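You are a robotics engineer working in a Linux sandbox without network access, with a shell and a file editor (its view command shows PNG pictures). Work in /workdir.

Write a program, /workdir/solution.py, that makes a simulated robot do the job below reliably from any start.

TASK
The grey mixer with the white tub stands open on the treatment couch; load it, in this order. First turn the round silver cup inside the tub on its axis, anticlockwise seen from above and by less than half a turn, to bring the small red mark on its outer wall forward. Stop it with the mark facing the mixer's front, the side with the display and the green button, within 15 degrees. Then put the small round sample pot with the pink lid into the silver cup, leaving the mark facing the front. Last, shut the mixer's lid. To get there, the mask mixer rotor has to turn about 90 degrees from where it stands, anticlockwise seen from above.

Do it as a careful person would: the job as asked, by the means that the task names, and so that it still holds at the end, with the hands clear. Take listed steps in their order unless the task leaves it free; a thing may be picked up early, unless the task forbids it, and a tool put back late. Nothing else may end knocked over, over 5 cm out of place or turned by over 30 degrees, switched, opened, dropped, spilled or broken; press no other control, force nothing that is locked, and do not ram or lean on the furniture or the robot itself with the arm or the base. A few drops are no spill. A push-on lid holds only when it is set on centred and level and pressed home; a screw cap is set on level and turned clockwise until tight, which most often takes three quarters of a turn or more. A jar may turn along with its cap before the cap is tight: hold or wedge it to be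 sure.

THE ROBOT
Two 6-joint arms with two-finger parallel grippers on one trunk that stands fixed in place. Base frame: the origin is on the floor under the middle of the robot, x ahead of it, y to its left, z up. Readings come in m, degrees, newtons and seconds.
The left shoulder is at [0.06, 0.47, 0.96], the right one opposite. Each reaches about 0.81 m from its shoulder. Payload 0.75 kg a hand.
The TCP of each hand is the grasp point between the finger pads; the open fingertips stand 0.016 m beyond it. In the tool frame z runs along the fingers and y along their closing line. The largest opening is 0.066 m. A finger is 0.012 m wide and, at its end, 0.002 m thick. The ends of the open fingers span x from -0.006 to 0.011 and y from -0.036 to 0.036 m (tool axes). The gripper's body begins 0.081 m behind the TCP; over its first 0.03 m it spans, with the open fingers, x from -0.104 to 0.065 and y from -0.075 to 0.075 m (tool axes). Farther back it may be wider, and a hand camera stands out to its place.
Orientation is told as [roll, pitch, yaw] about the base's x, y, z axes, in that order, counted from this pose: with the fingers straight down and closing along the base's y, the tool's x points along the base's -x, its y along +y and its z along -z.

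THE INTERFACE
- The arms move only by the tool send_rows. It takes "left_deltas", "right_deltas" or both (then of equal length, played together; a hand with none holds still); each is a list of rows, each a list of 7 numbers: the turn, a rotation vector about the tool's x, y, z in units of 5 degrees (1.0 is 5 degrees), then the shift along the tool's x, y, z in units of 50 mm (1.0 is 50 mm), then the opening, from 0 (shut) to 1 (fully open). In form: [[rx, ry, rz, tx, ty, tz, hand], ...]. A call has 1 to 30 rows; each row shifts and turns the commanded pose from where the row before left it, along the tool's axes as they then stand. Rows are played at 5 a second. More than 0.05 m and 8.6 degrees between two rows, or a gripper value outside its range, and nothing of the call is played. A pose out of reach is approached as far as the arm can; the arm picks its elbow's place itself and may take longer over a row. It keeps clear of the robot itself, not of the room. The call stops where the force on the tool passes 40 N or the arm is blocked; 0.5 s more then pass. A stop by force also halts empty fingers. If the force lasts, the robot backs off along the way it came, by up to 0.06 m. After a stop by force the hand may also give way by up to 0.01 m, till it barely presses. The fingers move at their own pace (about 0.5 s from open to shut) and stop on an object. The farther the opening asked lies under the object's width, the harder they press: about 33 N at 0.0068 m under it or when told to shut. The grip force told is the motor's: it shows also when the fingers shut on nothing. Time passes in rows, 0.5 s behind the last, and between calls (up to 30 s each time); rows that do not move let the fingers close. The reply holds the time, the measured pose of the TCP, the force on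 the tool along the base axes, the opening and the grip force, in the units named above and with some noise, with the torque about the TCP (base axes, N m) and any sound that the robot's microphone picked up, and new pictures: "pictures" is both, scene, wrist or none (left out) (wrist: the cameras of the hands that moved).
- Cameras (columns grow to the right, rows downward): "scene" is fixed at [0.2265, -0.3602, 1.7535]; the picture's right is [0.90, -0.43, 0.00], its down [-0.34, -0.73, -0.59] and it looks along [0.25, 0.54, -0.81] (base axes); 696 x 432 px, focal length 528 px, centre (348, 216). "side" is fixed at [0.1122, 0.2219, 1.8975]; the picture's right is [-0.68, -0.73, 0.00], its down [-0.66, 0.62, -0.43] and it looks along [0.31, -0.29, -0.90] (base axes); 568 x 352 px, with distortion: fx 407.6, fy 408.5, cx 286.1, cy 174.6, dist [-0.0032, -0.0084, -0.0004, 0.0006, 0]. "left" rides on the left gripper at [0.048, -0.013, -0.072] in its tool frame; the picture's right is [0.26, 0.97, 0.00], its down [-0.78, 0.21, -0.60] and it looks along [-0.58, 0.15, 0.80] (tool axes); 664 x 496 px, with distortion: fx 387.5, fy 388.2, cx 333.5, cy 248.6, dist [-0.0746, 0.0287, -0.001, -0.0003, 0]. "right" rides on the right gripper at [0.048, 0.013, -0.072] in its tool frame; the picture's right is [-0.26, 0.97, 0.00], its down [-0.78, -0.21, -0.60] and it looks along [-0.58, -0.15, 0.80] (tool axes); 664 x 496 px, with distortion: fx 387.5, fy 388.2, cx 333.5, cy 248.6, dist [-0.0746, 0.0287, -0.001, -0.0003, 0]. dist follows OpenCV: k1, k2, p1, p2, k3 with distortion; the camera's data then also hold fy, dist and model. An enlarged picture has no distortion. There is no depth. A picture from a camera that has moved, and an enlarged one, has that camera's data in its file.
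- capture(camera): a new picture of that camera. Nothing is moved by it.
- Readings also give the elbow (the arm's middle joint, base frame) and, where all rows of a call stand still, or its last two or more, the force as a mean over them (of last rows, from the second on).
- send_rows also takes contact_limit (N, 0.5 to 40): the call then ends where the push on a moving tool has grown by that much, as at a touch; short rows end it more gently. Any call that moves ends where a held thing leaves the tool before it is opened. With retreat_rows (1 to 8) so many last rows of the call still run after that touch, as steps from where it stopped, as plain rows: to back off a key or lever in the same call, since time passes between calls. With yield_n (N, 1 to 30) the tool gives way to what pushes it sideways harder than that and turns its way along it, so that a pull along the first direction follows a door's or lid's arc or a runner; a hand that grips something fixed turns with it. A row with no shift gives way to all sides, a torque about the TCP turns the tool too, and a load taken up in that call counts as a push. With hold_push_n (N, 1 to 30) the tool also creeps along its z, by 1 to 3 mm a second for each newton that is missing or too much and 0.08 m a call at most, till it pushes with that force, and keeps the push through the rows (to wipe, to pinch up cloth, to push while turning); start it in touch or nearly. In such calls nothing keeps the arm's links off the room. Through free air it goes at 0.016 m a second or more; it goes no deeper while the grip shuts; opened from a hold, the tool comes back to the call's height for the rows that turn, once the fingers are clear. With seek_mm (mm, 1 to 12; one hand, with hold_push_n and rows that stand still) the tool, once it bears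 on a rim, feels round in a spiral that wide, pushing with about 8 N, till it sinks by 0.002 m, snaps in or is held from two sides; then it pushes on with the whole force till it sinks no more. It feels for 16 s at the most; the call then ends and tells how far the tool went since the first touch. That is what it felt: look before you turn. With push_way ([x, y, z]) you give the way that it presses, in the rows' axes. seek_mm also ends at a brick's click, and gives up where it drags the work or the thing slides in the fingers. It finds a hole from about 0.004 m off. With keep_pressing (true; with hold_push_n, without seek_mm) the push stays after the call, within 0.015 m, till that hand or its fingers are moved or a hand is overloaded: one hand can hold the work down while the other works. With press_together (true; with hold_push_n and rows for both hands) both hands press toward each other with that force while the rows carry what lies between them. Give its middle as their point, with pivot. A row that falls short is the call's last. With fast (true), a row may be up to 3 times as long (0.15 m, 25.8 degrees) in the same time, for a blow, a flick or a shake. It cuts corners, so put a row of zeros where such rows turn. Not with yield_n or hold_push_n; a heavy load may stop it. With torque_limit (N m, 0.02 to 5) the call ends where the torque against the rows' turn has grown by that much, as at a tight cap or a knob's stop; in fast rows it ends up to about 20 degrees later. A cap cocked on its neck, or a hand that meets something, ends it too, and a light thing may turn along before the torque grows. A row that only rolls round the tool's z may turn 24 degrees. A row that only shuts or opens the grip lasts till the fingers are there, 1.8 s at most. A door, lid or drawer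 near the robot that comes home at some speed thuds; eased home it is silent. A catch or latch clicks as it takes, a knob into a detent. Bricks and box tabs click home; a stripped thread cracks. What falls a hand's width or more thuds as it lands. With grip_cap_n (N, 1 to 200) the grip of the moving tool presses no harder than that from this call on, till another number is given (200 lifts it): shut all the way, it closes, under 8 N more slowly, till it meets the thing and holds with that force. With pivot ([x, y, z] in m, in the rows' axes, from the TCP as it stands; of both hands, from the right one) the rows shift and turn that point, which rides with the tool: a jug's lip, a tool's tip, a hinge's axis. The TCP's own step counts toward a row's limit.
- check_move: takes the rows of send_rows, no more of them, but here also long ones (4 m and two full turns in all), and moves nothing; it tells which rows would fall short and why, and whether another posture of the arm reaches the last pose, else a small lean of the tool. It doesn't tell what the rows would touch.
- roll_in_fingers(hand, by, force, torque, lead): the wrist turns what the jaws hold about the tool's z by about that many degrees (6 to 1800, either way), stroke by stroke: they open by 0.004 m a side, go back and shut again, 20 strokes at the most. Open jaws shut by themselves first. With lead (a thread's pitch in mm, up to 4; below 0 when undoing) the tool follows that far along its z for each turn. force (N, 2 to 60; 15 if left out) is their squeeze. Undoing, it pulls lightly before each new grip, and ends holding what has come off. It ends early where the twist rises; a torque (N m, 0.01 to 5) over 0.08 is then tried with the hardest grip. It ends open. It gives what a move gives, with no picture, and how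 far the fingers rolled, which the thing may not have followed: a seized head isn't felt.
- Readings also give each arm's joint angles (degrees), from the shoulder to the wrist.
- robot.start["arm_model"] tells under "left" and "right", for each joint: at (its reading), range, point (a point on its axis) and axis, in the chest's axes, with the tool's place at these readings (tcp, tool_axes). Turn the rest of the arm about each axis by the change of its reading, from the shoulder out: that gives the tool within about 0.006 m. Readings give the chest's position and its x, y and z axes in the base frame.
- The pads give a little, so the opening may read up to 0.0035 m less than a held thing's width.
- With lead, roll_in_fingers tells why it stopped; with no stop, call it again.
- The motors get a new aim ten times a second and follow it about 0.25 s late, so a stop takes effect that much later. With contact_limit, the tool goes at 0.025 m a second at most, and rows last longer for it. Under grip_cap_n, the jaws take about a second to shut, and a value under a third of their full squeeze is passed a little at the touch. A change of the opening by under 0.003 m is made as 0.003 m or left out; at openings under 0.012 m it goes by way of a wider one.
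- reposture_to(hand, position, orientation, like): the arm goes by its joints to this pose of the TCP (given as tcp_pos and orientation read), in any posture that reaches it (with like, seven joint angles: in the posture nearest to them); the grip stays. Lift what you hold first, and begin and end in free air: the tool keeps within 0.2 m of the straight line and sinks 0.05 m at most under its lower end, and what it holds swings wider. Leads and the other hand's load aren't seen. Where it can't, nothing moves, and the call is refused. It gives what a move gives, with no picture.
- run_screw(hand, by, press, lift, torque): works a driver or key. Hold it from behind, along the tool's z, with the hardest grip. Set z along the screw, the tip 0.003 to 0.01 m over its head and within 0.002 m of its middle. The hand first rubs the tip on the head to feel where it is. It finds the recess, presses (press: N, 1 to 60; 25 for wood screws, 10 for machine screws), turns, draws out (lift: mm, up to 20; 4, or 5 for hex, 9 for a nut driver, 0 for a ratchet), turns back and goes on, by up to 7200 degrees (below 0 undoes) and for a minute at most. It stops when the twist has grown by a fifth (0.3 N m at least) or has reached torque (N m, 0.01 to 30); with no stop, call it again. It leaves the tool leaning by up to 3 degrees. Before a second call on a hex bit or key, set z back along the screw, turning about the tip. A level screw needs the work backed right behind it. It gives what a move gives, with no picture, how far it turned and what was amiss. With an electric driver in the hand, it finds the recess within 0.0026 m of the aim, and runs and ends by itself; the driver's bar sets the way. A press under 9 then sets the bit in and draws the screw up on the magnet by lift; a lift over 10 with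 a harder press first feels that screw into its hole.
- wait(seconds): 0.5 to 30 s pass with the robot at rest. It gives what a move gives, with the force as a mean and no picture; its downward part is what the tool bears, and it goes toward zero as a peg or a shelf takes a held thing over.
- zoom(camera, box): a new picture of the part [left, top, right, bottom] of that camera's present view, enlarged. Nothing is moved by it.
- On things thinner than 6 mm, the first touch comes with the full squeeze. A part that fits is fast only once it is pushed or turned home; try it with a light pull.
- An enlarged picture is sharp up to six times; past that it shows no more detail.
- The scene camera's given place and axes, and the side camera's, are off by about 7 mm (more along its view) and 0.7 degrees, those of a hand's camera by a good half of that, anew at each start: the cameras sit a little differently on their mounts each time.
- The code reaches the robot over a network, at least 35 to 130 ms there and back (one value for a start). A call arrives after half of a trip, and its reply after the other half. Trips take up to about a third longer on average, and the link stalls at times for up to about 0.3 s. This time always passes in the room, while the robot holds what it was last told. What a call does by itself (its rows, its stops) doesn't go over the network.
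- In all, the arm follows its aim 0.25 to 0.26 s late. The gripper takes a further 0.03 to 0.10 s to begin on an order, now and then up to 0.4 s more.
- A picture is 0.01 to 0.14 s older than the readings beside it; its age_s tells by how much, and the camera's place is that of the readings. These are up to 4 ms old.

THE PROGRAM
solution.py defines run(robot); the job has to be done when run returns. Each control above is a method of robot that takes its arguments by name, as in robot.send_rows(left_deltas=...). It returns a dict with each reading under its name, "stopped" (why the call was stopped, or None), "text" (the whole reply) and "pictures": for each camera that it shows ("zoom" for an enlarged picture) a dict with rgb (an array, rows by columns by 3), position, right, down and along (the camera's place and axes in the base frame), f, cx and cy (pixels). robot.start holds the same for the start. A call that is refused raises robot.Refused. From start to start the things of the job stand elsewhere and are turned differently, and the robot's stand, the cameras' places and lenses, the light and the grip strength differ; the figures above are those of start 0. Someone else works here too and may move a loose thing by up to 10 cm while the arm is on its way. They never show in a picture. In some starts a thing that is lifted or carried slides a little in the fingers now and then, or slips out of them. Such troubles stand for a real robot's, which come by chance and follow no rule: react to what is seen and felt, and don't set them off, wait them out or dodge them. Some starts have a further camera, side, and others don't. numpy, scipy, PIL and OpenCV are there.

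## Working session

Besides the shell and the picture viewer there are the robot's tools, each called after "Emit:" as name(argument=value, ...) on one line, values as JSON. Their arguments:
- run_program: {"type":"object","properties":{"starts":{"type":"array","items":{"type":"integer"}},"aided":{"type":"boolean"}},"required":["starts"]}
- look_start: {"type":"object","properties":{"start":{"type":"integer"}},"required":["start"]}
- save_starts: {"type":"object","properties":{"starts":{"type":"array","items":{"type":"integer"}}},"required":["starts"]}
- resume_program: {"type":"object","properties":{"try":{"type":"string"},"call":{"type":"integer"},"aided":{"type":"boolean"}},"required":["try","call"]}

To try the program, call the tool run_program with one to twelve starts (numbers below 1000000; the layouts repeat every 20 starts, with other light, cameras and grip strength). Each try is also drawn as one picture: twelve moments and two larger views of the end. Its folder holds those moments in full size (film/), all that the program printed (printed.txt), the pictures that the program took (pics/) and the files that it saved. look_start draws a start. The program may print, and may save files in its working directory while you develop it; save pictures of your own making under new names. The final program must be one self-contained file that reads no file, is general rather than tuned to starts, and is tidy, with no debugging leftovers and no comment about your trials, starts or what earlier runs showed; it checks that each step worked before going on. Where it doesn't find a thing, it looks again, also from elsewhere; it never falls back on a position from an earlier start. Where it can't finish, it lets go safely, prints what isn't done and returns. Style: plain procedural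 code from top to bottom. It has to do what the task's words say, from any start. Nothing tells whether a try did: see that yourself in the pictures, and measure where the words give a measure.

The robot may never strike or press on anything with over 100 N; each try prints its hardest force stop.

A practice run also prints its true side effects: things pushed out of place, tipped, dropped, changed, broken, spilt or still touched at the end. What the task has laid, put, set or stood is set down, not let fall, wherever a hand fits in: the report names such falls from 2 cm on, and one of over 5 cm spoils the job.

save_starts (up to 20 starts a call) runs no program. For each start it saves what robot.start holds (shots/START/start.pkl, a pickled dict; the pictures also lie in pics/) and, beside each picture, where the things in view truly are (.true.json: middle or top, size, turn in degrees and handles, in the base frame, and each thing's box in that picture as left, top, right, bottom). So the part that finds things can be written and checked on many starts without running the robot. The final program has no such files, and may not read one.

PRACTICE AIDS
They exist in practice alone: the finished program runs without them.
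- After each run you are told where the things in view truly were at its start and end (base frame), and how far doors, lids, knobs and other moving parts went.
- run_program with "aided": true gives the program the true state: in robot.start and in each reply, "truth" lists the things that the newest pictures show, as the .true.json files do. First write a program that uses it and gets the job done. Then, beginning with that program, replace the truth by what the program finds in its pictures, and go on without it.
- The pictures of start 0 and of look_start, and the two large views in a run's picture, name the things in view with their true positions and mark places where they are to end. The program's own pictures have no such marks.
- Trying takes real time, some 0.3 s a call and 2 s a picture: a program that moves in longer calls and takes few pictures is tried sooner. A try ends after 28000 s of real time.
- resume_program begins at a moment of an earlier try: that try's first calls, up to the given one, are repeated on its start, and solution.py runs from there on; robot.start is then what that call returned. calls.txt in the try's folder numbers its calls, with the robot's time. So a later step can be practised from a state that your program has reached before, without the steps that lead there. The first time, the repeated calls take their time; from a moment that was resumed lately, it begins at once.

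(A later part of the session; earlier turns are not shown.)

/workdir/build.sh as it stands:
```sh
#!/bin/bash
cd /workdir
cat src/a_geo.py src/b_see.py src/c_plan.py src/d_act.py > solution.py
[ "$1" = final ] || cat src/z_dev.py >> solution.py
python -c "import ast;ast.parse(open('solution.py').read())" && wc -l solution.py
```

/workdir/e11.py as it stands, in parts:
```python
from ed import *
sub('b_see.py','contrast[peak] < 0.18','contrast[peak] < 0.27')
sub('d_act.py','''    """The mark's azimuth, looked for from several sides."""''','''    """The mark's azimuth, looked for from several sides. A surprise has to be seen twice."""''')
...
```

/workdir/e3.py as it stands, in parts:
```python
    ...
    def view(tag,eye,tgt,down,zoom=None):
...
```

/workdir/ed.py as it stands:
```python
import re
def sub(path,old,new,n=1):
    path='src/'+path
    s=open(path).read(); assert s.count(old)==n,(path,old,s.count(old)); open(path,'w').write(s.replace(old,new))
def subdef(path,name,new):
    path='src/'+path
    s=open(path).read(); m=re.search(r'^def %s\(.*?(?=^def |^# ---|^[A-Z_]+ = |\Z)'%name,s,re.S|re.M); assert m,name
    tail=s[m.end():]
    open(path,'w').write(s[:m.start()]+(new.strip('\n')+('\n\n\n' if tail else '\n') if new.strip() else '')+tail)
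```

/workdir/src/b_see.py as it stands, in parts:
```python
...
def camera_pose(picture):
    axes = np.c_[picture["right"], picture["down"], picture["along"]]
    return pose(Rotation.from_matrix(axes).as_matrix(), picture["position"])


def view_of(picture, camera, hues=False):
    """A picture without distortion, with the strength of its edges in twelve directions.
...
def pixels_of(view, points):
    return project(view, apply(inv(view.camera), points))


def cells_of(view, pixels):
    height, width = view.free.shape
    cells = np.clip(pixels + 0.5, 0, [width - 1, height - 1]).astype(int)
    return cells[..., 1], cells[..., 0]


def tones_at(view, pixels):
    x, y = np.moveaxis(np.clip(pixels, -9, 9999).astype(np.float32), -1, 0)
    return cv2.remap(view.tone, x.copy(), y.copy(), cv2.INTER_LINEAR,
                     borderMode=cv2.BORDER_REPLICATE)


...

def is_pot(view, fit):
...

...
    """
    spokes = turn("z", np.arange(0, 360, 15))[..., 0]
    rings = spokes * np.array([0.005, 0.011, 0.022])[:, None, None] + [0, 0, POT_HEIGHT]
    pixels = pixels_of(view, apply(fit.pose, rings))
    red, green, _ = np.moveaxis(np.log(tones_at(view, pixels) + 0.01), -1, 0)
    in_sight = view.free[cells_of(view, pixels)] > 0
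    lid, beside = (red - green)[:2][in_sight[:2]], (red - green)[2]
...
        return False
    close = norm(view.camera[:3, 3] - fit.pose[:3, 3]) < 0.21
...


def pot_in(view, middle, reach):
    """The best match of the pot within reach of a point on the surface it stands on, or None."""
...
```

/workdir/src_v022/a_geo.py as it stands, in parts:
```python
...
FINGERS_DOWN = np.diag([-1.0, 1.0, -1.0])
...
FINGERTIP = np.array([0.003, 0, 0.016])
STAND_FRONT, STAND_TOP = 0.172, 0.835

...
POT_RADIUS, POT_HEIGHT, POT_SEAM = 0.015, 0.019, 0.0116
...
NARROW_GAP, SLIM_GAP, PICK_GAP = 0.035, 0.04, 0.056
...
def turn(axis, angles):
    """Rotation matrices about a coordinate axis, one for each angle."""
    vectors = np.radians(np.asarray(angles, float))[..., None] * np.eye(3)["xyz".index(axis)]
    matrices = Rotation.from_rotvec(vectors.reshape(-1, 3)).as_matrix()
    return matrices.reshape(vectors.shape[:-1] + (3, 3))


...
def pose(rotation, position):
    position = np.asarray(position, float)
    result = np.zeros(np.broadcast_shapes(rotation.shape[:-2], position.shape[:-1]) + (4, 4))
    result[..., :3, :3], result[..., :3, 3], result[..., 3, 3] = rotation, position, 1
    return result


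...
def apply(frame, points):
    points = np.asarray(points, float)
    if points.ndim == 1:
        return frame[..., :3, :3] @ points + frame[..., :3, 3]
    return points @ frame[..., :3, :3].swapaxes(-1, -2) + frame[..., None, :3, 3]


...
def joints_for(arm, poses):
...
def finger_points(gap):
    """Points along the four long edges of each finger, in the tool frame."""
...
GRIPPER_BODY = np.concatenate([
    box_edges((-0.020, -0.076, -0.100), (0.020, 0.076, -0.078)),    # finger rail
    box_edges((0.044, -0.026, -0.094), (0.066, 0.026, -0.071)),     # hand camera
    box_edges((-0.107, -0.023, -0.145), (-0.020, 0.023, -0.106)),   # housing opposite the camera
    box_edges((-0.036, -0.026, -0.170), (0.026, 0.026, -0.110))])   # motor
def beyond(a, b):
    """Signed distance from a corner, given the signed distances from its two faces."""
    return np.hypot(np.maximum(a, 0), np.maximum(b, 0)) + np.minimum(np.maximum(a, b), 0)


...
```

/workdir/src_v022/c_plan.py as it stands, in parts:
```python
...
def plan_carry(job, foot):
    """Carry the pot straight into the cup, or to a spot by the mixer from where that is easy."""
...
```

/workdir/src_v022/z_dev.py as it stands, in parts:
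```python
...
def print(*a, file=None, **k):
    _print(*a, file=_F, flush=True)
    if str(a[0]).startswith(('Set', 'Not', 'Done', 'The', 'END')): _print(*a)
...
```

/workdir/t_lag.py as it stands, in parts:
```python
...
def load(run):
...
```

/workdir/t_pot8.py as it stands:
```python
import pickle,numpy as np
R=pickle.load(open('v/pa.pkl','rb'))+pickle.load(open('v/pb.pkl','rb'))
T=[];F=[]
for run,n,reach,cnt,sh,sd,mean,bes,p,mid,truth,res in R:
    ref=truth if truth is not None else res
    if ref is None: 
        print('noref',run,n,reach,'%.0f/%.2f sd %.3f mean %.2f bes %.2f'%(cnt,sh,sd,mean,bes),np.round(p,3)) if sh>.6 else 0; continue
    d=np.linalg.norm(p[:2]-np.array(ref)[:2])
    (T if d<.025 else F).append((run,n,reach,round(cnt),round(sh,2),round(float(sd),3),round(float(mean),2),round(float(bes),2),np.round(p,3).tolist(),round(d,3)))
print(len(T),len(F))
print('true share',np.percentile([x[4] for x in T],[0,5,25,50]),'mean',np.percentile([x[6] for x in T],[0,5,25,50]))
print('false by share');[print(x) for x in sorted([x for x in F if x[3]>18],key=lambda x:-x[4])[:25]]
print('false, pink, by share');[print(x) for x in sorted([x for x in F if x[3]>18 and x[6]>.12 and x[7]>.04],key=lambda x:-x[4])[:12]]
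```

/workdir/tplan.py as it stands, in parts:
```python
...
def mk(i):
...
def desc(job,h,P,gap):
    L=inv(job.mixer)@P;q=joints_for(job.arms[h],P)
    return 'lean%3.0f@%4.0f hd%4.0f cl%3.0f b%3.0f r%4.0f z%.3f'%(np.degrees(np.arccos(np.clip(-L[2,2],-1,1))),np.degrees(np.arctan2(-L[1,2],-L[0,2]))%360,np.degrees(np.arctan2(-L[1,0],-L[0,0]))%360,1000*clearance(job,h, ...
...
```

```bash
cd /workdir && export OMP_NUM_THREADS=1 && cat > e13.py <<'E'
from ed import *
subdef('b_see.py','is_pot','''def is_pot(view, fit):
    """Whether a fit lies on a pink disc that stands out from what is round it.

    Sun and shadow can make the pink pale or uneven; then the outline has to be the clearer.
    From close by there is less to mistake the pot for.
    """
    spokes = turn("z", np.arange(0, 360, 15))[..., 0]
    rings = spokes * np.array([0.005, 0.011, 0.022])[:, None, None] + [0, 0, POT_HEIGHT]
    pixels = pixels_of(view, apply(fit.pose, rings))
    red, green, _ = np.moveaxis(np.log(tones_at(view, pixels) + 0.01), -1, 0)
    in_sight = view.free[cells_of(view, pixels)] > 0
    lid, beside = (red - green)[:2][in_sight[:2]], (red - green)[2]
    if len(lid) <= 20 or np.median(abs(beside - lid.mean())) <= 0.04:
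        return False
    close = norm(view.camera[:3, 3] - fit.pose[:3, 3]) < 0.21
    unevenness, fair_share, clear_share = (0.05, 0.45, 0.6) if close else (0.02, 0.53, 0.7)
    if lid.mean() > 0.12 and lid.std() < unevenness and fit.share > fair_share:
        return fit.count > 18
    return lid.mean() > 0.05 and fit.share > clear_share and fit.count > 27
''')
E
python e13.py && cat > t_pot9.py <<'E'
import json,glob,sys,pickle
exec(open('src/a_geo.py').read()); exec(open('src/b_see.py').read())
_i=is_pot; C=[]
def is_pot(v,f):
    r=_i(v,f); C.append((r,f)); return r
if sys.argv[1]=='234':
  foot=np.array([.407,.007,.74])
  for f in sorted(glob.glob('runs/024_start234/pics/*_left.png')+glob.glob('runs/024_start234/pics/*_right.png')):
    n=int(f.split('/')[-1][:3])
    if not 80<n<200: continue
    p=json.load(open(f[:-4]+'.json')); p['rgb']=cv2.imread(f)[...,::-1].copy()
    v=view_of(p,camera_pose(p),True); c=v.camera; mid=c[:3,3]+c[:3,2]*(.74-c[2,3])/c[2,2]; C.clear()
    r=pot_in(v,mid,.2)
    bad=[(np.round(f.pose[:3,3],2).tolist(),round(f.count),round(f.share,2),bool(ok)) for ok,f in C if norm(f.pose[:2,3]-foot[:2])>.035 and (ok or f.share>.62)]
    print(n,np.round(mid[:2],2),None if r is None else np.round(r,3),bad)
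else:
  n=miss=wrong=gain=0
  for d in sys.argv[1:]:
    try: L=pickle.load(open(d+'/log.pkl','rb'))
    except Exception: continue
    for e in L:
        if not isinstance(e,dict) or e['tag']!='pot' or not isinstance(e.get('rgb'),dict): continue
        v=view_of(e['rgb'],e['camera'],True);v.free=e['free']; C.clear()
        r=pot_in(v,e['middle'],e['reach']); t=e['truth'].get('sample pot of cream',{}).get('centre'); old=e['result']; n+=1
        ref=t if t is not None else old
        if r is None and old is not None: print('lost',d,e['n'],old,t)
        if r is not None and old is None: print('gain',d,e['n'],np.round(r,3),t)
        if ref is not None:
            for ok,f in C:
                if ok and norm(f.pose[:2,3]-np.array(ref)[:2])>.025: print('false accepted',d,e['n'],np.round(f.pose[:3,3],3),ref,round(f.count),round(f.share,2))
  print(n)
E
(python t_pot9.py 234 > v/p9a.txt; python t_pot9.py runs/009_* runs/010_* runs/011_* runs/014_* > v/p9b.txt) & python t_pot9.py runs/015_* runs/01[6-9]_* runs/02[0-2]_* > v/p9c.txt; wait; cat v/p9?.txt | sed 's/np.float64//g' | cut -c1-170
```

```text
81 [0.38 0.05] [0.421 0.007 0.737] []
88 [ 0.48 -0.07] [ 0.408 -0.001  0.731] []
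92 [0.53 0.09] [0.411 0.018 0.726] []
94 [0.58 0.17] None []
98 [ 0.35 -0.13] None []
101 [0.6  0.05] None []
104 [0.47 0.3 ] None []
107 [ 0.53 -0.31] None []
110 [ 0.78 -0.16] [ 0.688 -0.291  0.739] [([0.69, -0.29, 0.74], 26, (0.55), True)]
112 [ 0.55 -0.36] None []
114 [ 0.65 -0.36] None []
116 [ 0.51 -0.56] None []
120 [ 0.51 -0.11] [0.423 0.018 0.735] []
122 [0.41 0.06] [0.417 0.011 0.734] []
126 [ 0.62 -0.13] None []
128 [ 0.48 -0.08] [ 0.409 -0.002  0.731] []
132 [0.53 0.09] [0.411 0.018 0.726] []
134 [0.57 0.17] None []
138 [ 0.33 -0.14] None []
141 [0.6  0.05] None []
143 [0.47 0.3 ] None [([0.35, 0.45, 0.74], 11, (0.63), False), ([0.35, 0.45, 0.74], 10, (0.65), False)]
148 [ 0.5  -0.31] None []
150 [ 0.76 -0.18] None []
152 [ 0.53 -0.37] None []
154 [ 0.64 -0.37] None []
157 [ 0.5  -0.56] None []
161 [ 0.52 -0.12] [0.423 0.02  0.736] []
163 [0.42 0.07] [0.416 0.012 0.732] []
167 [ 0.6  -0.15] None []
169 [ 0.48 -0.08] [ 0.409 -0.002  0.731] []
174 [0.53 0.1 ] [0.41  0.018 0.725] []
176 [0.57 0.17] None []
180 [ 0.32 -0.14] None []
184 [0.6  0.05] None []
186 [0.47 0.3 ] None []
190 [ 0.5  -0.31] None []
192 [ 0.76 -0.17] None []
195 [ 0.53 -0.38] None []
197 [ 0.64 -0.37] None []
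199 [ 0.49 -0.56] None []
gain runs/011_start12 82 [0.557 0.218 0.743] [0.56, 0.211, 0.749]
gain runs/011_start12 84 [0.559 0.22  0.737] [0.56, 0.211, 0.749]
173
gain runs/015_start106 90 [0.414 0.063 0.745] None
gain runs/015_start106 100 [0.414 0.063 0.745] None
gain runs/015_start106 110 [0.414 0.063 0.745] None
gain runs/015_start106 120 [0.415 0.063 0.745] None
gain runs/015_start106 129 [0.414 0.063 0.744] None
gain runs/015_start106 138 [0.414 0.065 0.742] None
gain runs/015_start106 153 [0.418 0.058 0.744] None
gain runs/015_start106 163 [0.417 0.06  0.741] None
gain runs/015_start106 173 [0.417 0.06  0.741] None
gain runs/015_start106 183 [0.418 0.059 0.744] None
gain runs/015_start106 193 [0.418 0.058 0.744] None
gain runs/015_start106 202 [0.418 0.058 0.744] None
gain runs/015_start106 211 [0.418 0.058 0.744] None
gain runs/015_start106 222 [0.417 0.06  0.741] None
gain runs/015_start106 238 [0.418 0.058 0.745] None
gain runs/015_start106 247 [0.418 0.059 0.744] None
gain runs/015_start107 81 [ 0.374 -0.042  0.742] None
255
```

```bash
cd /workdir && grep 'POT\|CARRY\|Setb' runs/015_start107/full.txt | cut -c1-170; cat >> t_pot8.py <<'E'
print('true far looks with a low share')
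import collections
best=collections.defaultdict(lambda:None)
for x in T:
    if x[2]>.1 and (best[x[:2]] is None or x[3]*x[4]>best[x[:2]][3]*best[x[:2]][4]): best[x[:2]]=x
print(len(best)); [print(x) for x in sorted(best.values(),key=lambda x:x[4])[:10]]
E
python t_pot8.py | sed 's/np.float64//g' | sed -n '/true far/,$p'
```

```text
POT #34 [0.4067, 0.1225, 0.7368] None None ['43/0.89p', '23/0.47', '22/0.46', '21/0.43']
CARRY left 5.9 lean  0@ 180 hd 360 cl116 b 69 r -48 z0.760 -> lean  0@ 180 hd 360 cl 34 b 61 r -59 z0.763 [0.33778326 0.04048519 0.74      ]
POT #37 [0.4131, 0.1237, 0.7453] None None ['40/0.83p']
POT #41 [0.4113, 0.1233, 0.7467] None None ['36/0.75p']
POT #59 [0.3375, 0.0419, 0.7376] None None ['41/0.85p', '29/0.61', '23/0.49', '23/0.48']
CARRY right 1.4 lean  5@ 230 hd 230 cl 38 b 47 r-169 z0.761 -> lean  5@ 140 hd 140 cl 11 b 82 r -92 z0.825 None
POT #65 [0.3321, 0.0402, 0.7398] None None ['42/0.87p']
POT #69 None None None ['8/0.16']
POT #74 [0.3888, -0.0386, 0.7439] None None ['42/0.88p', '22/0.59', '20/0.41', '19/0.41']
CARRY left 8.0 lean 25@  90 hd 270 cl 11 b 53 r  48 z0.769 -> lean 25@ 180 hd   0 cl 36 b 76 r -90 z0.765 [0.33778326 0.04048519 0.74      ]
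POT #76 [0.3729, -0.042, 0.7415] None None ['40/0.84p']
POT #81 None None None ['36/0.76']
POT #85 [0.379, -0.039, 0.7386] None None ['42/0.88p', '28/0.59', '26/0.55', '26/0.53']
CARRY left 8.2 lean 30@  90 hd  90 cl 17 b 62 r-123 z0.761 -> lean 30@  30 hd  30 cl 59 b 56 r -64 z0.763 [0.33778326 0.04048519 0.74      ]
POT #90 [0.3708, -0.0423, 0.7399] None None ['38/0.79p']
POT #92 [0.3713, -0.042, 0.7421] None None ['33/0.70p']
POT #109 [0.3458, 0.0423, 0.7374] None None ['40/0.84p', '22/0.56', '21/0.44p', '15/0.60']
CARRY right 1.5 lean  5@ 230 hd 230 cl 33 b 45 r-170 z0.761 -> lean  5@ 140 hd 140 cl 11 b 82 r -92 z0.825 None
POT #114 [0.3405, 0.0404, 0.7396] None None ['42/0.87p']
POT #118 [0.3412, 0.0407, 0.741] None None ['36/0.75p']
POT #140 [0.3933, -0.152, 0.7984] None None ['45/0.94p']
true far looks with a low share
133
('011_start12', 84, 0.2, 26, (0.55), 0.009, 0.31, 0.11, [0.559, 0.22, 0.737], (0.009))
('011_start12', 82, 0.2, 29, (0.6), 0.012, 0.31, 0.11, [0.557, 0.218, 0.743], (0.008))
('011_start12', 86, 0.2, 32, (0.67), 0.01, 0.31, 0.1, [0.568, 0.222, 0.734], (0.013))
('010_start3', 50, 0.2, 33, (0.68), 0.007, 0.4, 0.11, [0.35, 0.058, 0.737], (0.006))
('010_start19', 39, 0.2, 36, (0.74), 0.006, 0.4, 0.09, [0.304, 0.004, 0.737], (0.003))
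('020_start101', 75, 0.2, 37, (0.77), 0.004, 0.39, 0.08, [0.376, 0.113, 0.736], (0.013))
('015_start106', 131, 0.2, 37, (0.78), 0.005, 0.41, 0.09, [0.414, 0.059, 0.738], (0.0))
('015_start106', 204, 0.2, 38, (0.78), 0.005, 0.41, 0.1, [0.418, 0.053, 0.736], (0.0))
('009_start0', 115, 0.2, 38, (0.79), 0.006, 0.4, 0.1, [0.363, 0.087, 0.739], (0.004))
('015_start106', 249, 0.2, 38, (0.79), 0.005, 0.4, 0.09, [0.418, 0.053, 0.736], (0.0))
```

```bash
cd /workdir && python - <<'E'
import pickle,numpy as np
exec(open('src/a_geo.py').read())
C=pickle.load(open('runs/022_start210/calls.pkl','rb'))
print(C[0][3]['arm_model']['left']['range'])
arm=SimpleNamespace(shoulder=np.array([.06,.47,.96]),twist=np.eye(3),offset=np.zeros(3))
for c in C:
    if c[0] in (31,33,34,36,37,39,57):
        r=c[3]; P=pose(Rotation.from_euler('xyz',r['left_orientation'],degrees=True).as_matrix()@FINGERS_DOWN,r['left_tcp_pos'])
        print(c[0],r['left_joint angles'],'model',np.round(joints_for(arm,P)),'want',np.round(joints_for(arm,c[4])),np.round(c[4][:3,3]-P[:3,3],4))
print([c for c in C if c[0]==36][0][3]['text'][-700:])
E
```

```text
[[-175.0, 175.0], [-104.0, 70.0], [0.0, 0.0], [2.0, 178.0], [-175.0, 175.0], [-105.0, 126.0], [-175.0, 175.0]]
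31 [0.9, -13.6, 0.0, 156.3, 37.8, 33.0, 85.6] model [ -1.  -2. 145. -38.  33. -86.] want [  0.  -2. 145. -37.  34. -85.] [0.0005 0.0024 0.0016]
33 [5.5, 1.1, 0.0, 157.4, 62.1, 21.2, 62.7] model [ -6.  12. 146. -62.  21. -63.] want [ -4.  12. 146. -62.  22. -62.] [0.0009 0.0028 0.0003]
34 [4.6, 1.3, 0.0, 157.4, 61.6, 21.5, 62.2] model [ -5.  13. 146. -62.  21. -62.] want [ -4.  12. 146. -62.  22. -62.] [ 0.0013 -0.0004  0.0011]
36 [4.4, 8.3, 0.0, 157.5, 79.8, 19.4, 42.2] model [ -5.  20. 146. -80.  19. -42.] want [ -4.  23. 147. -91.  19. -30.] [-0.0024  0.0007 -0.0105]
37 [4.4, 8.3, 0.0, 157.5, 79.9, 19.4, 42.2] model [ -4.  20. 146. -80.  19. -42.] want [ -4.  23. 147. -91.  19. -30.] [-0.0021  0.0007 -0.0103]
39 [4.4, 8.3, 0.0, 157.6, 79.9, 19.3, 42.2] model [ -4.  20. 146. -79.  19. -43.] want [ -4.  23. 147. -91.  19. -30.] [-0.0013  0.0005 -0.0103]
57 [2.6, 13.0, 0.0, 153.2, 67.0, 23.4, 34.1] model [ -3.  24. 142. -67.  23. -34.] want [ -2.  24. 142. -67.  23. -34.] [-0.0007  0.0009  0.0007]
asp_force: 0.0
left_joint angles: [4.4, 8.3, 0.0, 157.5, 79.8, 19.4, 42.2]
left_elbow: [0.1621, 0.462, 1.248]
left hand out of reach, approached as far as the arm can: row 4 (row 4: the arm would meet the robot's body; short by 0.011 m and 0.0 degrees)
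right_tcp_pos: [0.3072, -0.4704, 1.1896]
right_orientation: [0.0, 0.5, -0.1]
right_force: [-1.2, -0.3, -1.0]
right_moment: [0.02, 0.0, -0.02]
right_finger_gap: 0.0659
right_grasp_force: 0.0
right_joint angles: [-0.1, -15.7, 0.0, 81.2, 0.0, 115.1, -0.1]
right_elbow: [0.0359, -0.47, 1.265]
left joints allow a turn about the tool's z of: [0.0, 0.0]
chest position: [0.0, -0.0, 0.9599]
chest axes: [[1.0, 0.0, 0.0], [0.0, 1.0, 0.0], [0.0, 0.0, 1.0]]
```

```bash
cd /workdir && export OMP_NUM_THREADS=1 && cat > t_l10.py <<'E'
from tplan import *
import tplan,pickle
s,job,foot=mk(10)
C=pickle.load(open('runs/022_start210/calls.pkl','rb'))
def stand(P):
    pts=apply(P,np.concatenate([GRIPPER_BODY,*finger_points(.056)])); a=beyond(pts[:,0]-tplan.STAND_FRONT,pts[:,2]-tplan.STAND_TOP); b=beyond(norm(pts[:,:2]-[.06,.47],axis=-1)-.07,pts[:,2]-1)
    return round(1000*a.min(),1),np.round(pts[a.argmin()],3),round(1000*b.min(),1)
for c in C:
    if c[0] in (34,36,39,57):
        r=c[3]; P=pose(Rotation.from_euler('xyz',r['left_orientation'],degrees=True).as_matrix()@FINGERS_DOWN,r['left_tcp_pos']); print(c[0],stand(P),'want',stand(c[4]))
for F,T in ((.172,.835),(.178,.841),(.182,.845)):
    tplan.STAND_FRONT,tplan.STAND_TOP=F,T
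    for d in ([0,0],[.008,.002],[-.002,-.003],[0,.008],[-.008,.008]):
        try:
            p=plan_carry(job,foot+[*d,0]); print(F,d,p.hand[0],'%.1f'%p.cost,desc(job,p.hand,p.take,PICK_GAP),stand(p.take)[0],np.round(joints_for(job.arms[p.hand],p.take)),'->',desc(job,p.hand,p.put,SLIM_GAP)[:24],p.spot)
        except Setback as e: print(F,d,e)
E
python t_l10.py | sed 's/np.float64//g'; grep -l "robot's body" runs/*/full.txt; python - <<'E'
import pickle,glob
for f in sorted(glob.glob('runs/0*/calls.pkl')):
    try: C=pickle.load(open(f,'rb'))
    except Exception: continue
    h=[(c[0],l[:170]) for c in C for l in c[3].get('text','').split('\n') if 'out of reach' in l and c[0]]
    if h: print(f[5:-10],len(h),h[0])
E
```

```text
34 ((21.8), array([0.185, 0.504, 0.853]), (57.9)) want ((22.8), array([0.186, 0.504, 0.853]), (59.0))
36 ((5.7), array([0.177, 0.399, 0.838]), (59.3)) want ((2.5), array([0.173, 0.404, 0.837]), (56.7))
39 ((5.1), array([0.176, 0.4  , 0.838]), (58.9)) want ((2.5), array([0.173, 0.404, 0.837]), (56.7))
57 ((12.9), array([0.185, 0.431, 0.836]), (59.2)) want ((12.1), array([0.184, 0.431, 0.837]), (58.2))
0.172 [0, 0] l 7.9 lean 20@  60 hd  60 cl  7 b144 r -41 z0.763 8.1 [ -7.  23. 144. -73.  19. -41.] -> lean 15@ 120 hd 120 cl   None
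0.172 [0.008, 0.002] l 9.1 lean 25@  60 hd  60 cl 11 b143 r -29 z0.763 13.3 [ -1.  25. 143. -80.  24. -29.] -> lean 20@ 120 hd 120 cl   None
0.172 [-0.002, -0.003] l 8.4 lean 20@  60 hd  60 cl  6 b144 r -41 z0.763 6.1 [ -8.  23. 144. -74.  19. -41.] -> lean 15@ 120 hd 120 cl   None
0.172 [0, 0.008] l 6.0 lean 15@  40 hd  40 cl  8 b139 r -53 z0.763 21.6 [ -8.  23. 139. -42.  23. -53.] -> lean 10@ 170 hd 170 cl   None
0.172 [-0.008, 0.008] l 5.3 lean 15@  40 hd  40 cl  9 b140 r -52 z0.763 14.0 [ -8.  23. 140. -43.  22. -52.] -> lean 10@ 170 hd 170 cl   None
0.178 [0, 0] l 8.2 lean 20@  50 hd  50 cl  7 b141 r -42 z0.763 8.4 [ -6.  24. 141. -61.  23. -42.] -> lean 15@ 120 hd 120 cl   None
0.178 [0.008, 0.002] l 9.6 lean 25@  50 hd  50 cl  9 b140 r -32 z0.763 15.8 [ -0.  26. 140. -67.  27. -32.] -> lean 20@ 120 hd 120 cl   None
0.178 [-0.002, -0.003] l 8.5 lean 20@  50 hd  50 cl  6 b141 r -42 z0.763 6.4 [ -6.  24. 141. -62.  22. -42.] -> lean 15@ 120 hd 120 cl   None
0.178 [0, 0.008] l 6.0 lean 15@  40 hd  40 cl  8 b139 r -53 z0.763 14.1 [ -8.  23. 139. -42.  23. -53.] -> lean 10@ 170 hd 170 cl   None
0.178 [-0.008, 0.008] l 6.4 lean 15@  40 hd  40 cl  6 b140 r -52 z0.763 6.4 [ -8.  23. 140. -43.  22. -52.] -> lean 10@ 170 hd 170 cl   None
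0.182 [0, 0] l 8.4 lean 20@  40 hd  40 cl  6 b139 r -41 z0.763 10.5 [ -5.  25. 139. -52.  26. -41.] -> lean 15@ 120 hd 120 cl   None
0.182 [0.008, 0.002] l 9.6 lean 25@  50 hd  50 cl  9 b140 r -32 z0.763 11.4 [ -0.  26. 140. -67.  27. -32.] -> lean 20@ 120 hd 120 cl   None
0.182 [-0.002, -0.003] l 9.0 lean 20@  40 hd  40 cl  5 b139 r -41 z0.763 8.5 [ -6.  25. 139. -53.  26. -41.] -> lean 15@ 120 hd 120 cl   None
0.182 [0, 0.008] l 6.0 lean 15@  40 hd  40 cl  8 b139 r -53 z0.763 9.9 [ -8.  23. 139. -42.  23. -53.] -> lean 10@ 170 hd 170 cl   None
0.182 [-0.008, 0.008] l 9.5 lean 25@  30 hd  30 cl  9 b137 r -29 z0.763 9.3 [  1.  27. 137. -48.  33. -29.] -> lean 20@ 120 hd 120 cl   None
022_start210 4 (36, "left hand out of reach, approached as far as the arm can: row 4 (row 4: the arm would meet the robot's body; short by 0.011 m and 0.0 degrees)")
```

```bash
cd /workdir && export OMP_NUM_THREADS=1 && python tplan.py $(seq 0 19) | sed 's/ [0-9.]*s$//' > v/plan_old.txt; python - <<'E'
from ed import *
sub('a_geo.py','STAND_FRONT, STAND_TOP = 0.172, 0.835','STAND_FRONT, STAND_TOP = 0.18, 0.843')
E
python tplan.py $(seq 0 19) | sed 's/ [0-9.]*s$//' > v/plan_new.txt; wc -l v/plan_*.txt; diff v/plan_old.txt v/plan_new.txt; grep -c inf v/plan_new.txt; ./build.sh; awk 'length>100' src/[a-d]*.py
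```

```text
   51 v/plan_new.txt
   51 v/plan_old.txt
  102 total
29c29
<       l 7.9 lean 20@  60 hd  60 cl  7 b144 r -41 -> lean 15@ 120 hd 120 cl  9 b119 r 148 z0.829 None
---
>       l 8.3 lean 20@  50 hd  50 cl  6 b141 r -42 -> lean 15@ 120 hd 120 cl  9 b119 r 148 z0.829 None
51c51
<       r 1.4 lean  5@ 150 hd 150 cl 22 b 57 r -82 -> lean  5@ 140 hd 140 cl 11 b 80 r -90 z0.825 None
---
>       r 1.4 lean  5@ 120 hd 120 cl 22 b 53 r -53 -> lean  5@ 140 hd 140 cl 11 b 80 r -90 z0.825 None
4
1323 solution.py
```

Emit:
run_program(starts=[234,230,132,219], aided=true)

```text
start 234: the program ran to its end; ended at 238 s after 115 calls; force stops 0; side effects: none; picture: runs/025_start234/film.png
truly, at the start (base frame, m): mask mixer rotor middle [0.49, -0.15, 0.813], turned to 180.0 degrees (shut 0.0, open 360.0); sample pot of cream middle [0.48, 0.13, 0.749], turned 61.0 degrees; mask mixer rotor cup top [0.49, -0.15, 0.802], turned 90.0 degrees; mask mixer lid middle [0.568, -0.15, 0.98], turned to 85.0 degrees (shut 0.0, open 100.0); mask mixer start button middle [0.364, -0.198, 0.785], slid to -0.0 (shut 0.0, open 0.003); mask mixer middle [0.462, -0.15, 0.815], turned -90.0 degrees
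truly, at the end (base frame, m): mask mixer rotor middle [0.49, -0.15, 0.813], turned to 270.3 degrees (shut 0.0, open 360.0); sample pot of cream middle [0.496, -0.152, 0.812], turned 142.0 degrees; mask mixer rotor cup top [0.49, -0.15, 0.802], turned -180.0 degrees; mask mixer lid middle [0.488, -0.15, 0.898], turned to -0.0 degrees (shut 0.0, open 100.0)
truly, parts that move: mask mixer rotor turns from 0 (shut) to 360 (open) degrees: 180 at the start, 180 to 270.5 on the way, 270.3 at the end; mask mixer lid turns from 0 (shut) to 100 (open) degrees: 85 at the start, -0 to 85 on the way, -0 at the end; mask mixer start button slides from 0 (shut) to 3 (open) mm: -0 at the start, -0 to -0 on the way, -0 at the end
Done.
END t=238 calls=115 cpu=31

start 230: the program ran to its end; ended at 155 s after 68 calls; force stops 0; side effects: none; picture: runs/025_start230/film.png
truly, at the start (base frame, m): mask mixer rotor middle [0.347, 0.276, 0.813], turned to 180.0 degrees (shut 0.0, open 360.0); sample pot of cream middle [0.267, 0.376, 0.749], turned -112.0 degrees; mask mixer rotor cup top [0.347, 0.276, 0.802], turned 135.0 degrees; mask mixer lid middle [0.402, 0.331, 0.98], turned to 85.0 degrees (shut 0.0, open 100.0); mask mixer middle [0.327, 0.256, 0.815], turned -45.0 degrees; mask mixer start button middle [0.291, 0.153, 0.785], slid to -0.0 (shut 0.0, open 0.003)
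truly, at the end (base frame, m): mask mixer rotor middle [0.347, 0.276, 0.813], turned to 269.0 degrees (shut 0.0, open 360.0); sample pot of cream middle [0.356, 0.274, 0.812], turned -41.0 degrees; mask mixer rotor cup top [0.347, 0.276, 0.802], turned -136.0 degrees; mask mixer lid middle [0.345, 0.275, 0.898], turned to -0.0 degrees (shut 0.0, open 100.0)
truly, parts that move: mask mixer rotor turns from 0 (shut) to 360 (open) degrees: 180 at the start, 180 to 269.4 on the way, 269 at the end; mask mixer lid turns from 0 (shut) to 100 (open) degrees: 85 at the start, -0 to 85 on the way, -0 at the end; mask mixer start button slides from 0 (shut) to 3 (open) mm: -0 at the start, -0 to -0 on the way, -0 at the end
Done.
END t=155 calls=68 cpu=29

start 132: the program ran to its end; ended at 211 s after 110 calls; force stops 0; side effects: none; picture: runs/025_start132/film.png
truly, at the start (base frame, m): mask mixer rotor middle [0.49, -0.05, 0.813], turned to 180.0 degrees (shut 0.0, open 360.0); sample pot of cream middle [0.56, 0.211, 0.749], turned -63.0 degrees; mask mixer rotor cup top [0.49, -0.05, 0.802], turned 90.0 degrees; mask mixer lid middle [0.568, -0.05, 0.98], turned to 85.0 degrees (shut 0.0, open 100.0)
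truly, at the end (base frame, m): mask mixer rotor middle [0.49, -0.05, 0.813], turned to 271.5 degrees (shut 0.0, open 360.0); sample pot of cream middle [0.493, -0.061, 0.812], turned -32.0 degrees; mask mixer rotor cup top [0.49, -0.05, 0.802], turned -179.0 degrees; mask mixer lid middle [0.488, -0.05, 0.898], turned to -0.0 degrees (shut 0.0, open 100.0)
truly, parts that move: mask mixer rotor turns from 0 (shut) to 360 (open) degrees: 180 at the start, 179.8 to 277 on the way, 271.5 at the end; mask mixer lid turns from 0 (shut) to 100 (open) degrees: 85 at the start, -0 to 85.1 on the way, -0 at the end; mask mixer start button slides from 0 (shut) to 3 (open) mm: -0 at the start, -0 to -0 on the way, -0 at the end
Done.
END t=211 calls=110 cpu=31

start 219: the program ran to its end; ended at 174 s after 85 calls; force stops 0; side effects: none; picture: runs/025_start219/film.png
truly, at the start (base frame, m): mask mixer rotor middle [0.39, -0.15, 0.813], turned to 180.0 degrees (shut 0.0, open 360.0); sample pot of cream middle [0.303, 0.002, 0.749], turned 7.0 degrees; mask mixer rotor cup top [0.39, -0.15, 0.802], turned 90.0 degrees; mask mixer lid middle [0.468, -0.15, 0.98], turned to 85.0 degrees (shut 0.0, open 100.0); mask mixer start button middle [0.264, -0.198, 0.785], slid to -0.0 (shut 0.0, open 0.003); mask mixer middle [0.363, -0.15, 0.815], turned -90.0 degrees
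truly, at the end (base frame, m): mask mixer rotor middle [0.39, -0.15, 0.813], turned to 271.4 degrees (shut 0.0, open 360.0); sample pot of cream middle [0.399, -0.156, 0.812], turned 39.0 degrees; mask mixer rotor cup top [0.39, -0.15, 0.802], turned -179.0 degrees; mask mixer lid middle [0.388, -0.15, 0.898], turned to -0.0 degrees (shut 0.0, open 100.0)
truly, parts that move: mask mixer rotor turns from 0 (shut) to 360 (open) degrees: 180 at the start, 179.1 to 271.4 on the way, 271.4 at the end; mask mixer lid turns from 0 (shut) to 100 (open) degrees: 85 at the start, -0 to 85 on the way, -0 at the end; mask mixer start button slides from 0 (shut) to 3 (open) mm: -0 at the start, -0 to -0 on the way, -0 at the end
Done.
END t=174 calls=85 cpu=28
```

```bash
cd /workdir && cp -r src src_v025 && ./build.sh final && grep -c 'harness\|truth\|open(' solution.py; tail -5 solution.py; md5sum solution.py
```

```text
1225 solution.py
0
    try:
        work_through(job, steps)
    except Caught as trouble:
        print(f"Stopped: {trouble}")
    print("Not done: " + "; ".join(name for name, _ in steps) if steps else "Done.")
580a8128cd5600d63b0a224f3efb88a8  solution.py
```

Emit:
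run_program(starts=[340,341,342,343,344,345,346,347,348,349])

```text
start 340: the program ran to its end; ended at 244 s after 117 calls; force stops 0; side effects: none; picture: runs/026_start340/film.png
truly, at the start (base frame, m): mask mixer rotor middle [0.44, -0.1, 0.813], turned to 180.0 degrees (shut 0.0, open 360.0); sample pot of cream middle [0.486, 0.178, 0.749], turned 166.0 degrees; mask mixer rotor cup top [0.44, -0.1, 0.802], turned 90.0 degrees; mask mixer lid middle [0.518, -0.1, 0.98], turned to 85.0 degrees (shut 0.0, open 100.0); mask mixer start button middle [0.314, -0.148, 0.785], slid to -0.0 (shut 0.0, open 0.003); mask mixer middle [0.412, -0.1, 0.815], turned -90.0 degrees
truly, at the end (base frame, m): mask mixer rotor middle [0.44, -0.1, 0.813], turned to 269.8 degrees (shut 0.0, open 360.0); sample pot of cream middle [0.451, -0.103, 0.812], turned 104.0 degrees; mask mixer rotor cup top [0.44, -0.1, 0.802], turned 180.0 degrees; mask mixer lid middle [0.438, -0.1, 0.898], turned to -0.0 degrees (shut 0.0, open 100.0)
truly, parts that move: mask mixer rotor turns from 0 (shut) to 360 (open) degrees: 180 at the start, 179.4 to 270 on the way, 269.8 at the end; mask mixer lid turns from 0 (shut) to 100 (open) degrees: 85 at the start, -0 to 85 on the way, -0 at the end; mask mixer start button slides from 0 (shut) to 3 (open) mm: -0 at the start, -0 to -0 on the way, -0 at the end
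Done.

start 341: the program ran to its end; ended at 177 s after 87 calls; force stops 0; side effects: none; picture: runs/026_start341/film.png
truly, at the start (base frame, m): mask mixer rotor middle [0.453, 0.028, 0.813], turned to 180.0 degrees (shut 0.0, open 360.0); sample pot of cream middle [0.375, 0.126, 0.749], turned 17.0 degrees; mask mixer rotor cup top [0.453, 0.028, 0.802], turned 135.0 degrees; mask mixer lid middle [0.508, 0.083, 0.98], turned to 85.0 degrees (shut 0.0, open 100.0)
truly, at the end (base frame, m): mask mixer rotor middle [0.453, 0.028, 0.813], turned to 272.0 degrees (shut 0.0, open 360.0); sample pot of cream middle [0.462, 0.026, 0.812], turned 40.0 degrees; mask mixer rotor cup top [0.453, 0.028, 0.802], turned -133.0 degrees; mask mixer lid middle [0.451, 0.027, 0.898], turned to -0.0 degrees (shut 0.0, open 100.0)
truly, parts that move: mask mixer rotor turns from 0 (shut) to 360 (open) degrees: 180 at the start, 180 to 272 on the way, 272 at the end; mask mixer lid turns from 0 (shut) to 100 (open) degrees: 85 at the start, -0 to 85 on the way, -0 at the end; mask mixer start button slides from 0 (shut) to 3 (open) mm: -0 at the start, -0 to -0 on the way, -0 at the end
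Done.

start 342: the program ran to its end; ended at 177 s after 76 calls; force stops 0; side effects: none; picture: runs/026_start342/film.png
truly, at the start (base frame, m): mask mixer rotor middle [0.39, -0.15, 0.813], turned to 180.0 degrees (shut 0.0, open 360.0); sample pot of cream middle [0.387, 0.066, 0.749], turned 32.0 degrees; mask mixer rotor cup top [0.39, -0.15, 0.802], turned 90.0 degrees; mask mixer lid middle [0.468, -0.15, 0.98], turned to 85.0 degrees (shut 0.0, open 100.0); mask mixer start button middle [0.264, -0.198, 0.785], slid to -0.0 (shut 0.0, open 0.003); mask mixer middle [0.363, -0.15, 0.815], turned -90.0 degrees
truly, at the end (base frame, m): mask mixer rotor middle [0.39, -0.15, 0.813], turned to 268.3 degrees (shut 0.0, open 360.0); sample pot of cream middle [0.398, -0.154, 0.812], turned -33.0 degrees; mask mixer rotor cup top [0.39, -0.15, 0.802], turned 178.0 degrees; mask mixer lid middle [0.388, -0.15, 0.898], turned to -0.0 degrees (shut 0.0, open 100.0)
truly, parts that move: mask mixer rotor turns from 0 (shut) to 360 (open) degrees: 180 at the start, 180 to 271.3 on the way, 268.3 at the end; mask mixer lid turns from 0 (shut) to 100 (open) degrees: 85 at the start, -0 to 85 on the way, -0 at the end; mask mixer start button slides from 0 (shut) to 3 (open) mm: -0 at the start, -0 to -0 on the way, -0 at the end
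Done.

start 343: the program ran to its end; ended at 180 s after 81 calls; force stops 0; side effects: none; picture: runs/026_start343/film.png
truly, at the start (base frame, m): mask mixer rotor middle [0.44, -0.15, 0.813], turned to 180.0 degrees (shut 0.0, open 360.0); sample pot of cream middle [0.356, 0.058, 0.749], turned -121.0 degrees; mask mixer rotor cup top [0.44, -0.15, 0.802], turned 90.0 degrees; mask mixer lid middle [0.518, -0.15, 0.98], turned to 85.0 degrees (shut 0.0, open 100.0); mask mixer start button middle [0.314, -0.198, 0.785], slid to -0.0 (shut 0.0, open 0.003); mask mixer middle [0.413, -0.15, 0.815], turned -90.0 degrees
truly, at the end (base frame, m): mask mixer rotor middle [0.44, -0.15, 0.813], turned to 267.7 degrees (shut 0.0, open 360.0); sample pot of cream middle [0.443, -0.152, 0.812], turned 128.0 degrees; mask mixer rotor cup top [0.44, -0.15, 0.802], turned 178.0 degrees; mask mixer lid middle [0.438, -0.15, 0.898], turned to -0.0 degrees (shut 0.0, open 100.0)
truly, parts that move: mask mixer rotor turns from 0 (shut) to 360 (open) degrees: 180 at the start, 180 to 269.4 on the way, 267.7 at the end; mask mixer lid turns from 0 (shut) to 100 (open) degrees: 85 at the start, -0 to 85 on the way, -0 at the end; mask mixer start button slides from 0 (shut) to 3 (open) mm: -0 at the start, -0 to -0 on the way, -0 at the end
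Done.

start 344: the program ran to its end; ended at 268 s after 134 calls; force stops 0; side effects: none; picture: runs/026_start344/film.png
truly, at the start (base frame, m): mask mixer rotor middle [0.44, -0.15, 0.813], turned to 180.0 degrees (shut 0.0, open 360.0); sample pot of cream middle [0.459, 0.116, 0.749], turned -57.0 degrees; mask mixer rotor cup top [0.44, -0.15, 0.802], turned 90.0 degrees; mask mixer lid middle [0.518, -0.15, 0.98], turned to 85.0 degrees (shut 0.0, open 100.0); mask mixer start button middle [0.314, -0.198, 0.785], slid to -0.0 (shut 0.0, open 0.003); mask mixer middle [0.413, -0.15, 0.815], turned -90.0 degrees
truly, at the end (base frame, m): mask mixer rotor middle [0.44, -0.15, 0.813], turned to 265.8 degrees (shut 0.0, open 360.0); sample pot of cream middle [0.444, -0.155, 0.812], turned 15.0 degrees; mask mixer rotor cup top [0.44, -0.15, 0.802], turned 176.0 degrees; mask mixer lid middle [0.438, -0.15, 0.898], turned to -0.0 degrees (shut 0.0, open 100.0)
truly, parts that move: mask mixer rotor turns from 0 (shut) to 360 (open) degrees: 180 at the start, 180 to 269.5 on the way, 265.8 at the end; mask mixer lid turns from 0 (shut) to 100 (open) degrees: 85 at the start, -0 to 85 on the way, -0 at the end; mask mixer start button slides from 0 (shut) to 3 (open) mm: -0 at the start, -0 to -0 on the way, -0 at the end
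Done.

start 345: the program ran to its end; ended at 189 s after 88 calls; force stops 0; side effects: none; picture: runs/026_start345/film.png
truly, at the start (base frame, m): mask mixer rotor middle [0.49, -0.05, 0.813], turned to 180.0 degrees (shut 0.0, open 360.0); sample pot of cream middle [0.475, 0.09, 0.749], turned 26.0 degrees; mask mixer rotor cup top [0.49, -0.05, 0.802], turned 90.0 degrees; mask mixer lid middle [0.568, -0.05, 0.98], turned to 85.0 degrees (shut 0.0, open 100.0); mask mixer start button middle [0.364, -0.098, 0.785], slid to -0.0 (shut 0.0, open 0.003)
truly, at the end (base frame, m): mask mixer rotor middle [0.49, -0.05, 0.813], turned to 272.9 degrees (shut 0.0, open 360.0); sample pot of cream middle [0.499, -0.062, 0.812], turned 66.0 degrees; mask mixer rotor cup top [0.49, -0.05, 0.802], turned -177.0 degrees; mask mixer lid middle [0.488, -0.05, 0.898], turned to -0.0 degrees (shut 0.0, open 100.0)
truly, parts that move: mask mixer rotor turns from 0 (shut) to 360 (open) degrees: 180 at the start, 180 to 272.9 on the way, 272.9 at the end; mask mixer lid turns from 0 (shut) to 100 (open) degrees: 85 at the start, -0 to 85 on the way, -0 at the end; mask mixer start button slides from 0 (shut) to 3 (open) mm: -0 at the start, -0 to -0 on the way, -0 at the end
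Done.

start 346: the program ran to its end; ended at 214 s after 103 calls; force stops 0; side effects: none; picture: runs/026_start346/film.png
truly, at the start (base frame, m): mask mixer rotor middle [0.44, -0.1, 0.813], turned to 180.0 degrees (shut 0.0, open 360.0); sample pot of cream middle [0.412, 0.104, 0.749], turned -5.0 degrees; mask mixer rotor cup top [0.44, -0.1, 0.802], turned 90.0 degrees; mask mixer lid middle [0.518, -0.1, 0.98], turned to 85.0 degrees (shut 0.0, open 100.0); mask mixer start button middle [0.314, -0.148, 0.785], slid to -0.0 (shut 0.0, open 0.003); mask mixer middle [0.413, -0.1, 0.815], turned -90.0 degrees
truly, at the end (base frame, m): mask mixer rotor middle [0.44, -0.1, 0.813], turned to 272.2 degrees (shut 0.0, open 360.0); sample pot of cream middle [0.443, -0.101, 0.812], turned -65.0 degrees; mask mixer rotor cup top [0.44, -0.1, 0.802], turned -178.0 degrees; mask mixer lid middle [0.438, -0.1, 0.898], turned to -0.0 degrees (shut 0.0, open 100.0)
truly, parts that move: mask mixer rotor turns from 0 (shut) to 360 (open) degrees: 180 at the start, 180 to 272.2 on the way, 272.2 at the end; mask mixer lid turns from 0 (shut) to 100 (open) degrees: 85 at the start, -0 to 85 on the way, -0 at the end; mask mixer start button slides from 0 (shut) to 3 (open) mm: -0 at the start, -0 to -0 on the way, -0 at the end
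Done.

start 347: the program ran to its end; ended at 216 s after 102 calls; force stops 0; side effects: none; picture: runs/026_start347/film.png
truly, at the start (base frame, m): mask mixer rotor middle [0.39, -0.15, 0.813], turned to 180.0 degrees (shut 0.0, open 360.0); sample pot of cream middle [0.409, 0.12, 0.749], turned -76.0 degrees; mask mixer rotor cup top [0.39, -0.15, 0.802], turned 90.0 degrees; mask mixer lid middle [0.468, -0.15, 0.98], turned to 85.0 degrees (shut 0.0, open 100.0); mask mixer start button middle [0.264, -0.198, 0.785], slid to -0.0 (shut 0.0, open 0.003); mask mixer middle [0.363, -0.15, 0.815], turned -90.0 degrees
truly, at the end (base frame, m): mask mixer rotor middle [0.39, -0.15, 0.813], turned to 268.6 degrees (shut 0.0, open 360.0); sample pot of cream middle [0.393, -0.152, 0.812], turned -168.0 degrees; mask mixer rotor cup top [0.39, -0.15, 0.802], turned 179.0 degrees; mask mixer lid middle [0.388, -0.15, 0.898], turned to -0.0 degrees (shut 0.0, open 100.0)
truly, parts that move: mask mixer rotor turns from 0 (shut) to 360 (open) degrees: 180 at the start, 179.9 to 270 on the way, 268.6 at the end; mask mixer lid turns from 0 (shut) to 100 (open) degrees: 85 at the start, -0 to 85 on the way, -0 at the end; mask mixer start button slides from 0 (shut) to 3 (open) mm: -0 at the start, -0 to -0 on the way, -0 at the end
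Done.

start 348: the program ran to its end; ended at 220 s after 108 calls; force stops 0; side effects: none; picture: runs/026_start348/film.png
truly, at the start (base frame, m): mask mixer rotor middle [0.44, -0.1, 0.813], turned to 180.0 degrees (shut 0.0, open 360.0); sample pot of cream middle [0.469, 0.127, 0.749], turned 109.0 degrees; mask mixer rotor cup top [0.44, -0.1, 0.802], turned 90.0 degrees; mask mixer lid middle [0.518, -0.1, 0.98], turned to 85.0 degrees (shut 0.0, open 100.0); mask mixer start button middle [0.314, -0.148, 0.785], slid to -0.0 (shut 0.0, open 0.003); mask mixer middle [0.412, -0.1, 0.815], turned -90.0 degrees
truly, at the end (base frame, m): mask mixer rotor middle [0.44, -0.1, 0.813], turned to 272.1 degrees (shut 0.0, open 360.0); sample pot of cream middle [0.443, -0.104, 0.812], turned 56.0 degrees; mask mixer rotor cup top [0.44, -0.1, 0.802], turned -178.0 degrees; mask mixer lid middle [0.438, -0.1, 0.898], turned to -0.0 degrees (shut 0.0, open 100.0)
truly, parts that move: mask mixer rotor turns from 0 (shut) to 360 (open) degrees: 180 at the start, 180 to 272.1 on the way, 272.1 at the end; mask mixer lid turns from 0 (shut) to 100 (open) degrees: 85 at the start, -0 to 85 on the way, -0 at the end; mask mixer start button slides from 0 (shut) to 3 (open) mm: -0 at the start, -0 to -0 on the way, -0 at the end
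Done.

start 349: the program ran to its end; ended at 211 s after 101 calls; force stops 0; side effects: none; picture: runs/026_start349/film.png
truly, at the start (base frame, m): mask mixer rotor middle [0.523, -0.042, 0.813], turned to 180.0 degrees (shut 0.0, open 360.0); sample pot of cream middle [0.424, 0.057, 0.749], turned -85.0 degrees; mask mixer rotor cup top [0.523, -0.042, 0.802], turned 135.0 degrees; mask mixer lid middle [0.579, 0.013, 0.98], turned to 85.0 degrees (shut 0.0, open 100.0)
truly, at the end (base frame, m): mask mixer rotor middle [0.523, -0.042, 0.813], turned to 269.7 degrees (shut 0.0, open 360.0); sample pot of cream middle [0.526, -0.036, 0.812], turned -36.0 degrees; mask mixer rotor cup top [0.523, -0.042, 0.802], turned -135.0 degrees; mask mixer lid middle [0.522, -0.044, 0.898], turned to -0.0 degrees (shut 0.0, open 100.0)
truly, parts that move: mask mixer rotor turns from 0 (shut) to 360 (open) degrees: 180 at the start, 179.8 to 269.7 on the way, 269.7 at the end; mask mixer lid turns from 0 (shut) to 100 (open) degrees: 85 at the start, -0 to 85 on the way, -0 at the end; mask mixer start button slides from 0 (shut) to 3 (open) mm: -0 at the start, -0 to -0 on the way, -0 at the end
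Done.
```

```bash
cd /workdir && md5sum solution.py && wc -l solution.py && python -c "import ast;ast.parse(open('solution.py').read());print('ok')" && grep -n "open(\|truth\|pickle\|imwrite" solution.py | head
```

```text
580a8128cd5600d63b0a224f3efb88a8  solution.py
1225 solution.py
ok
```

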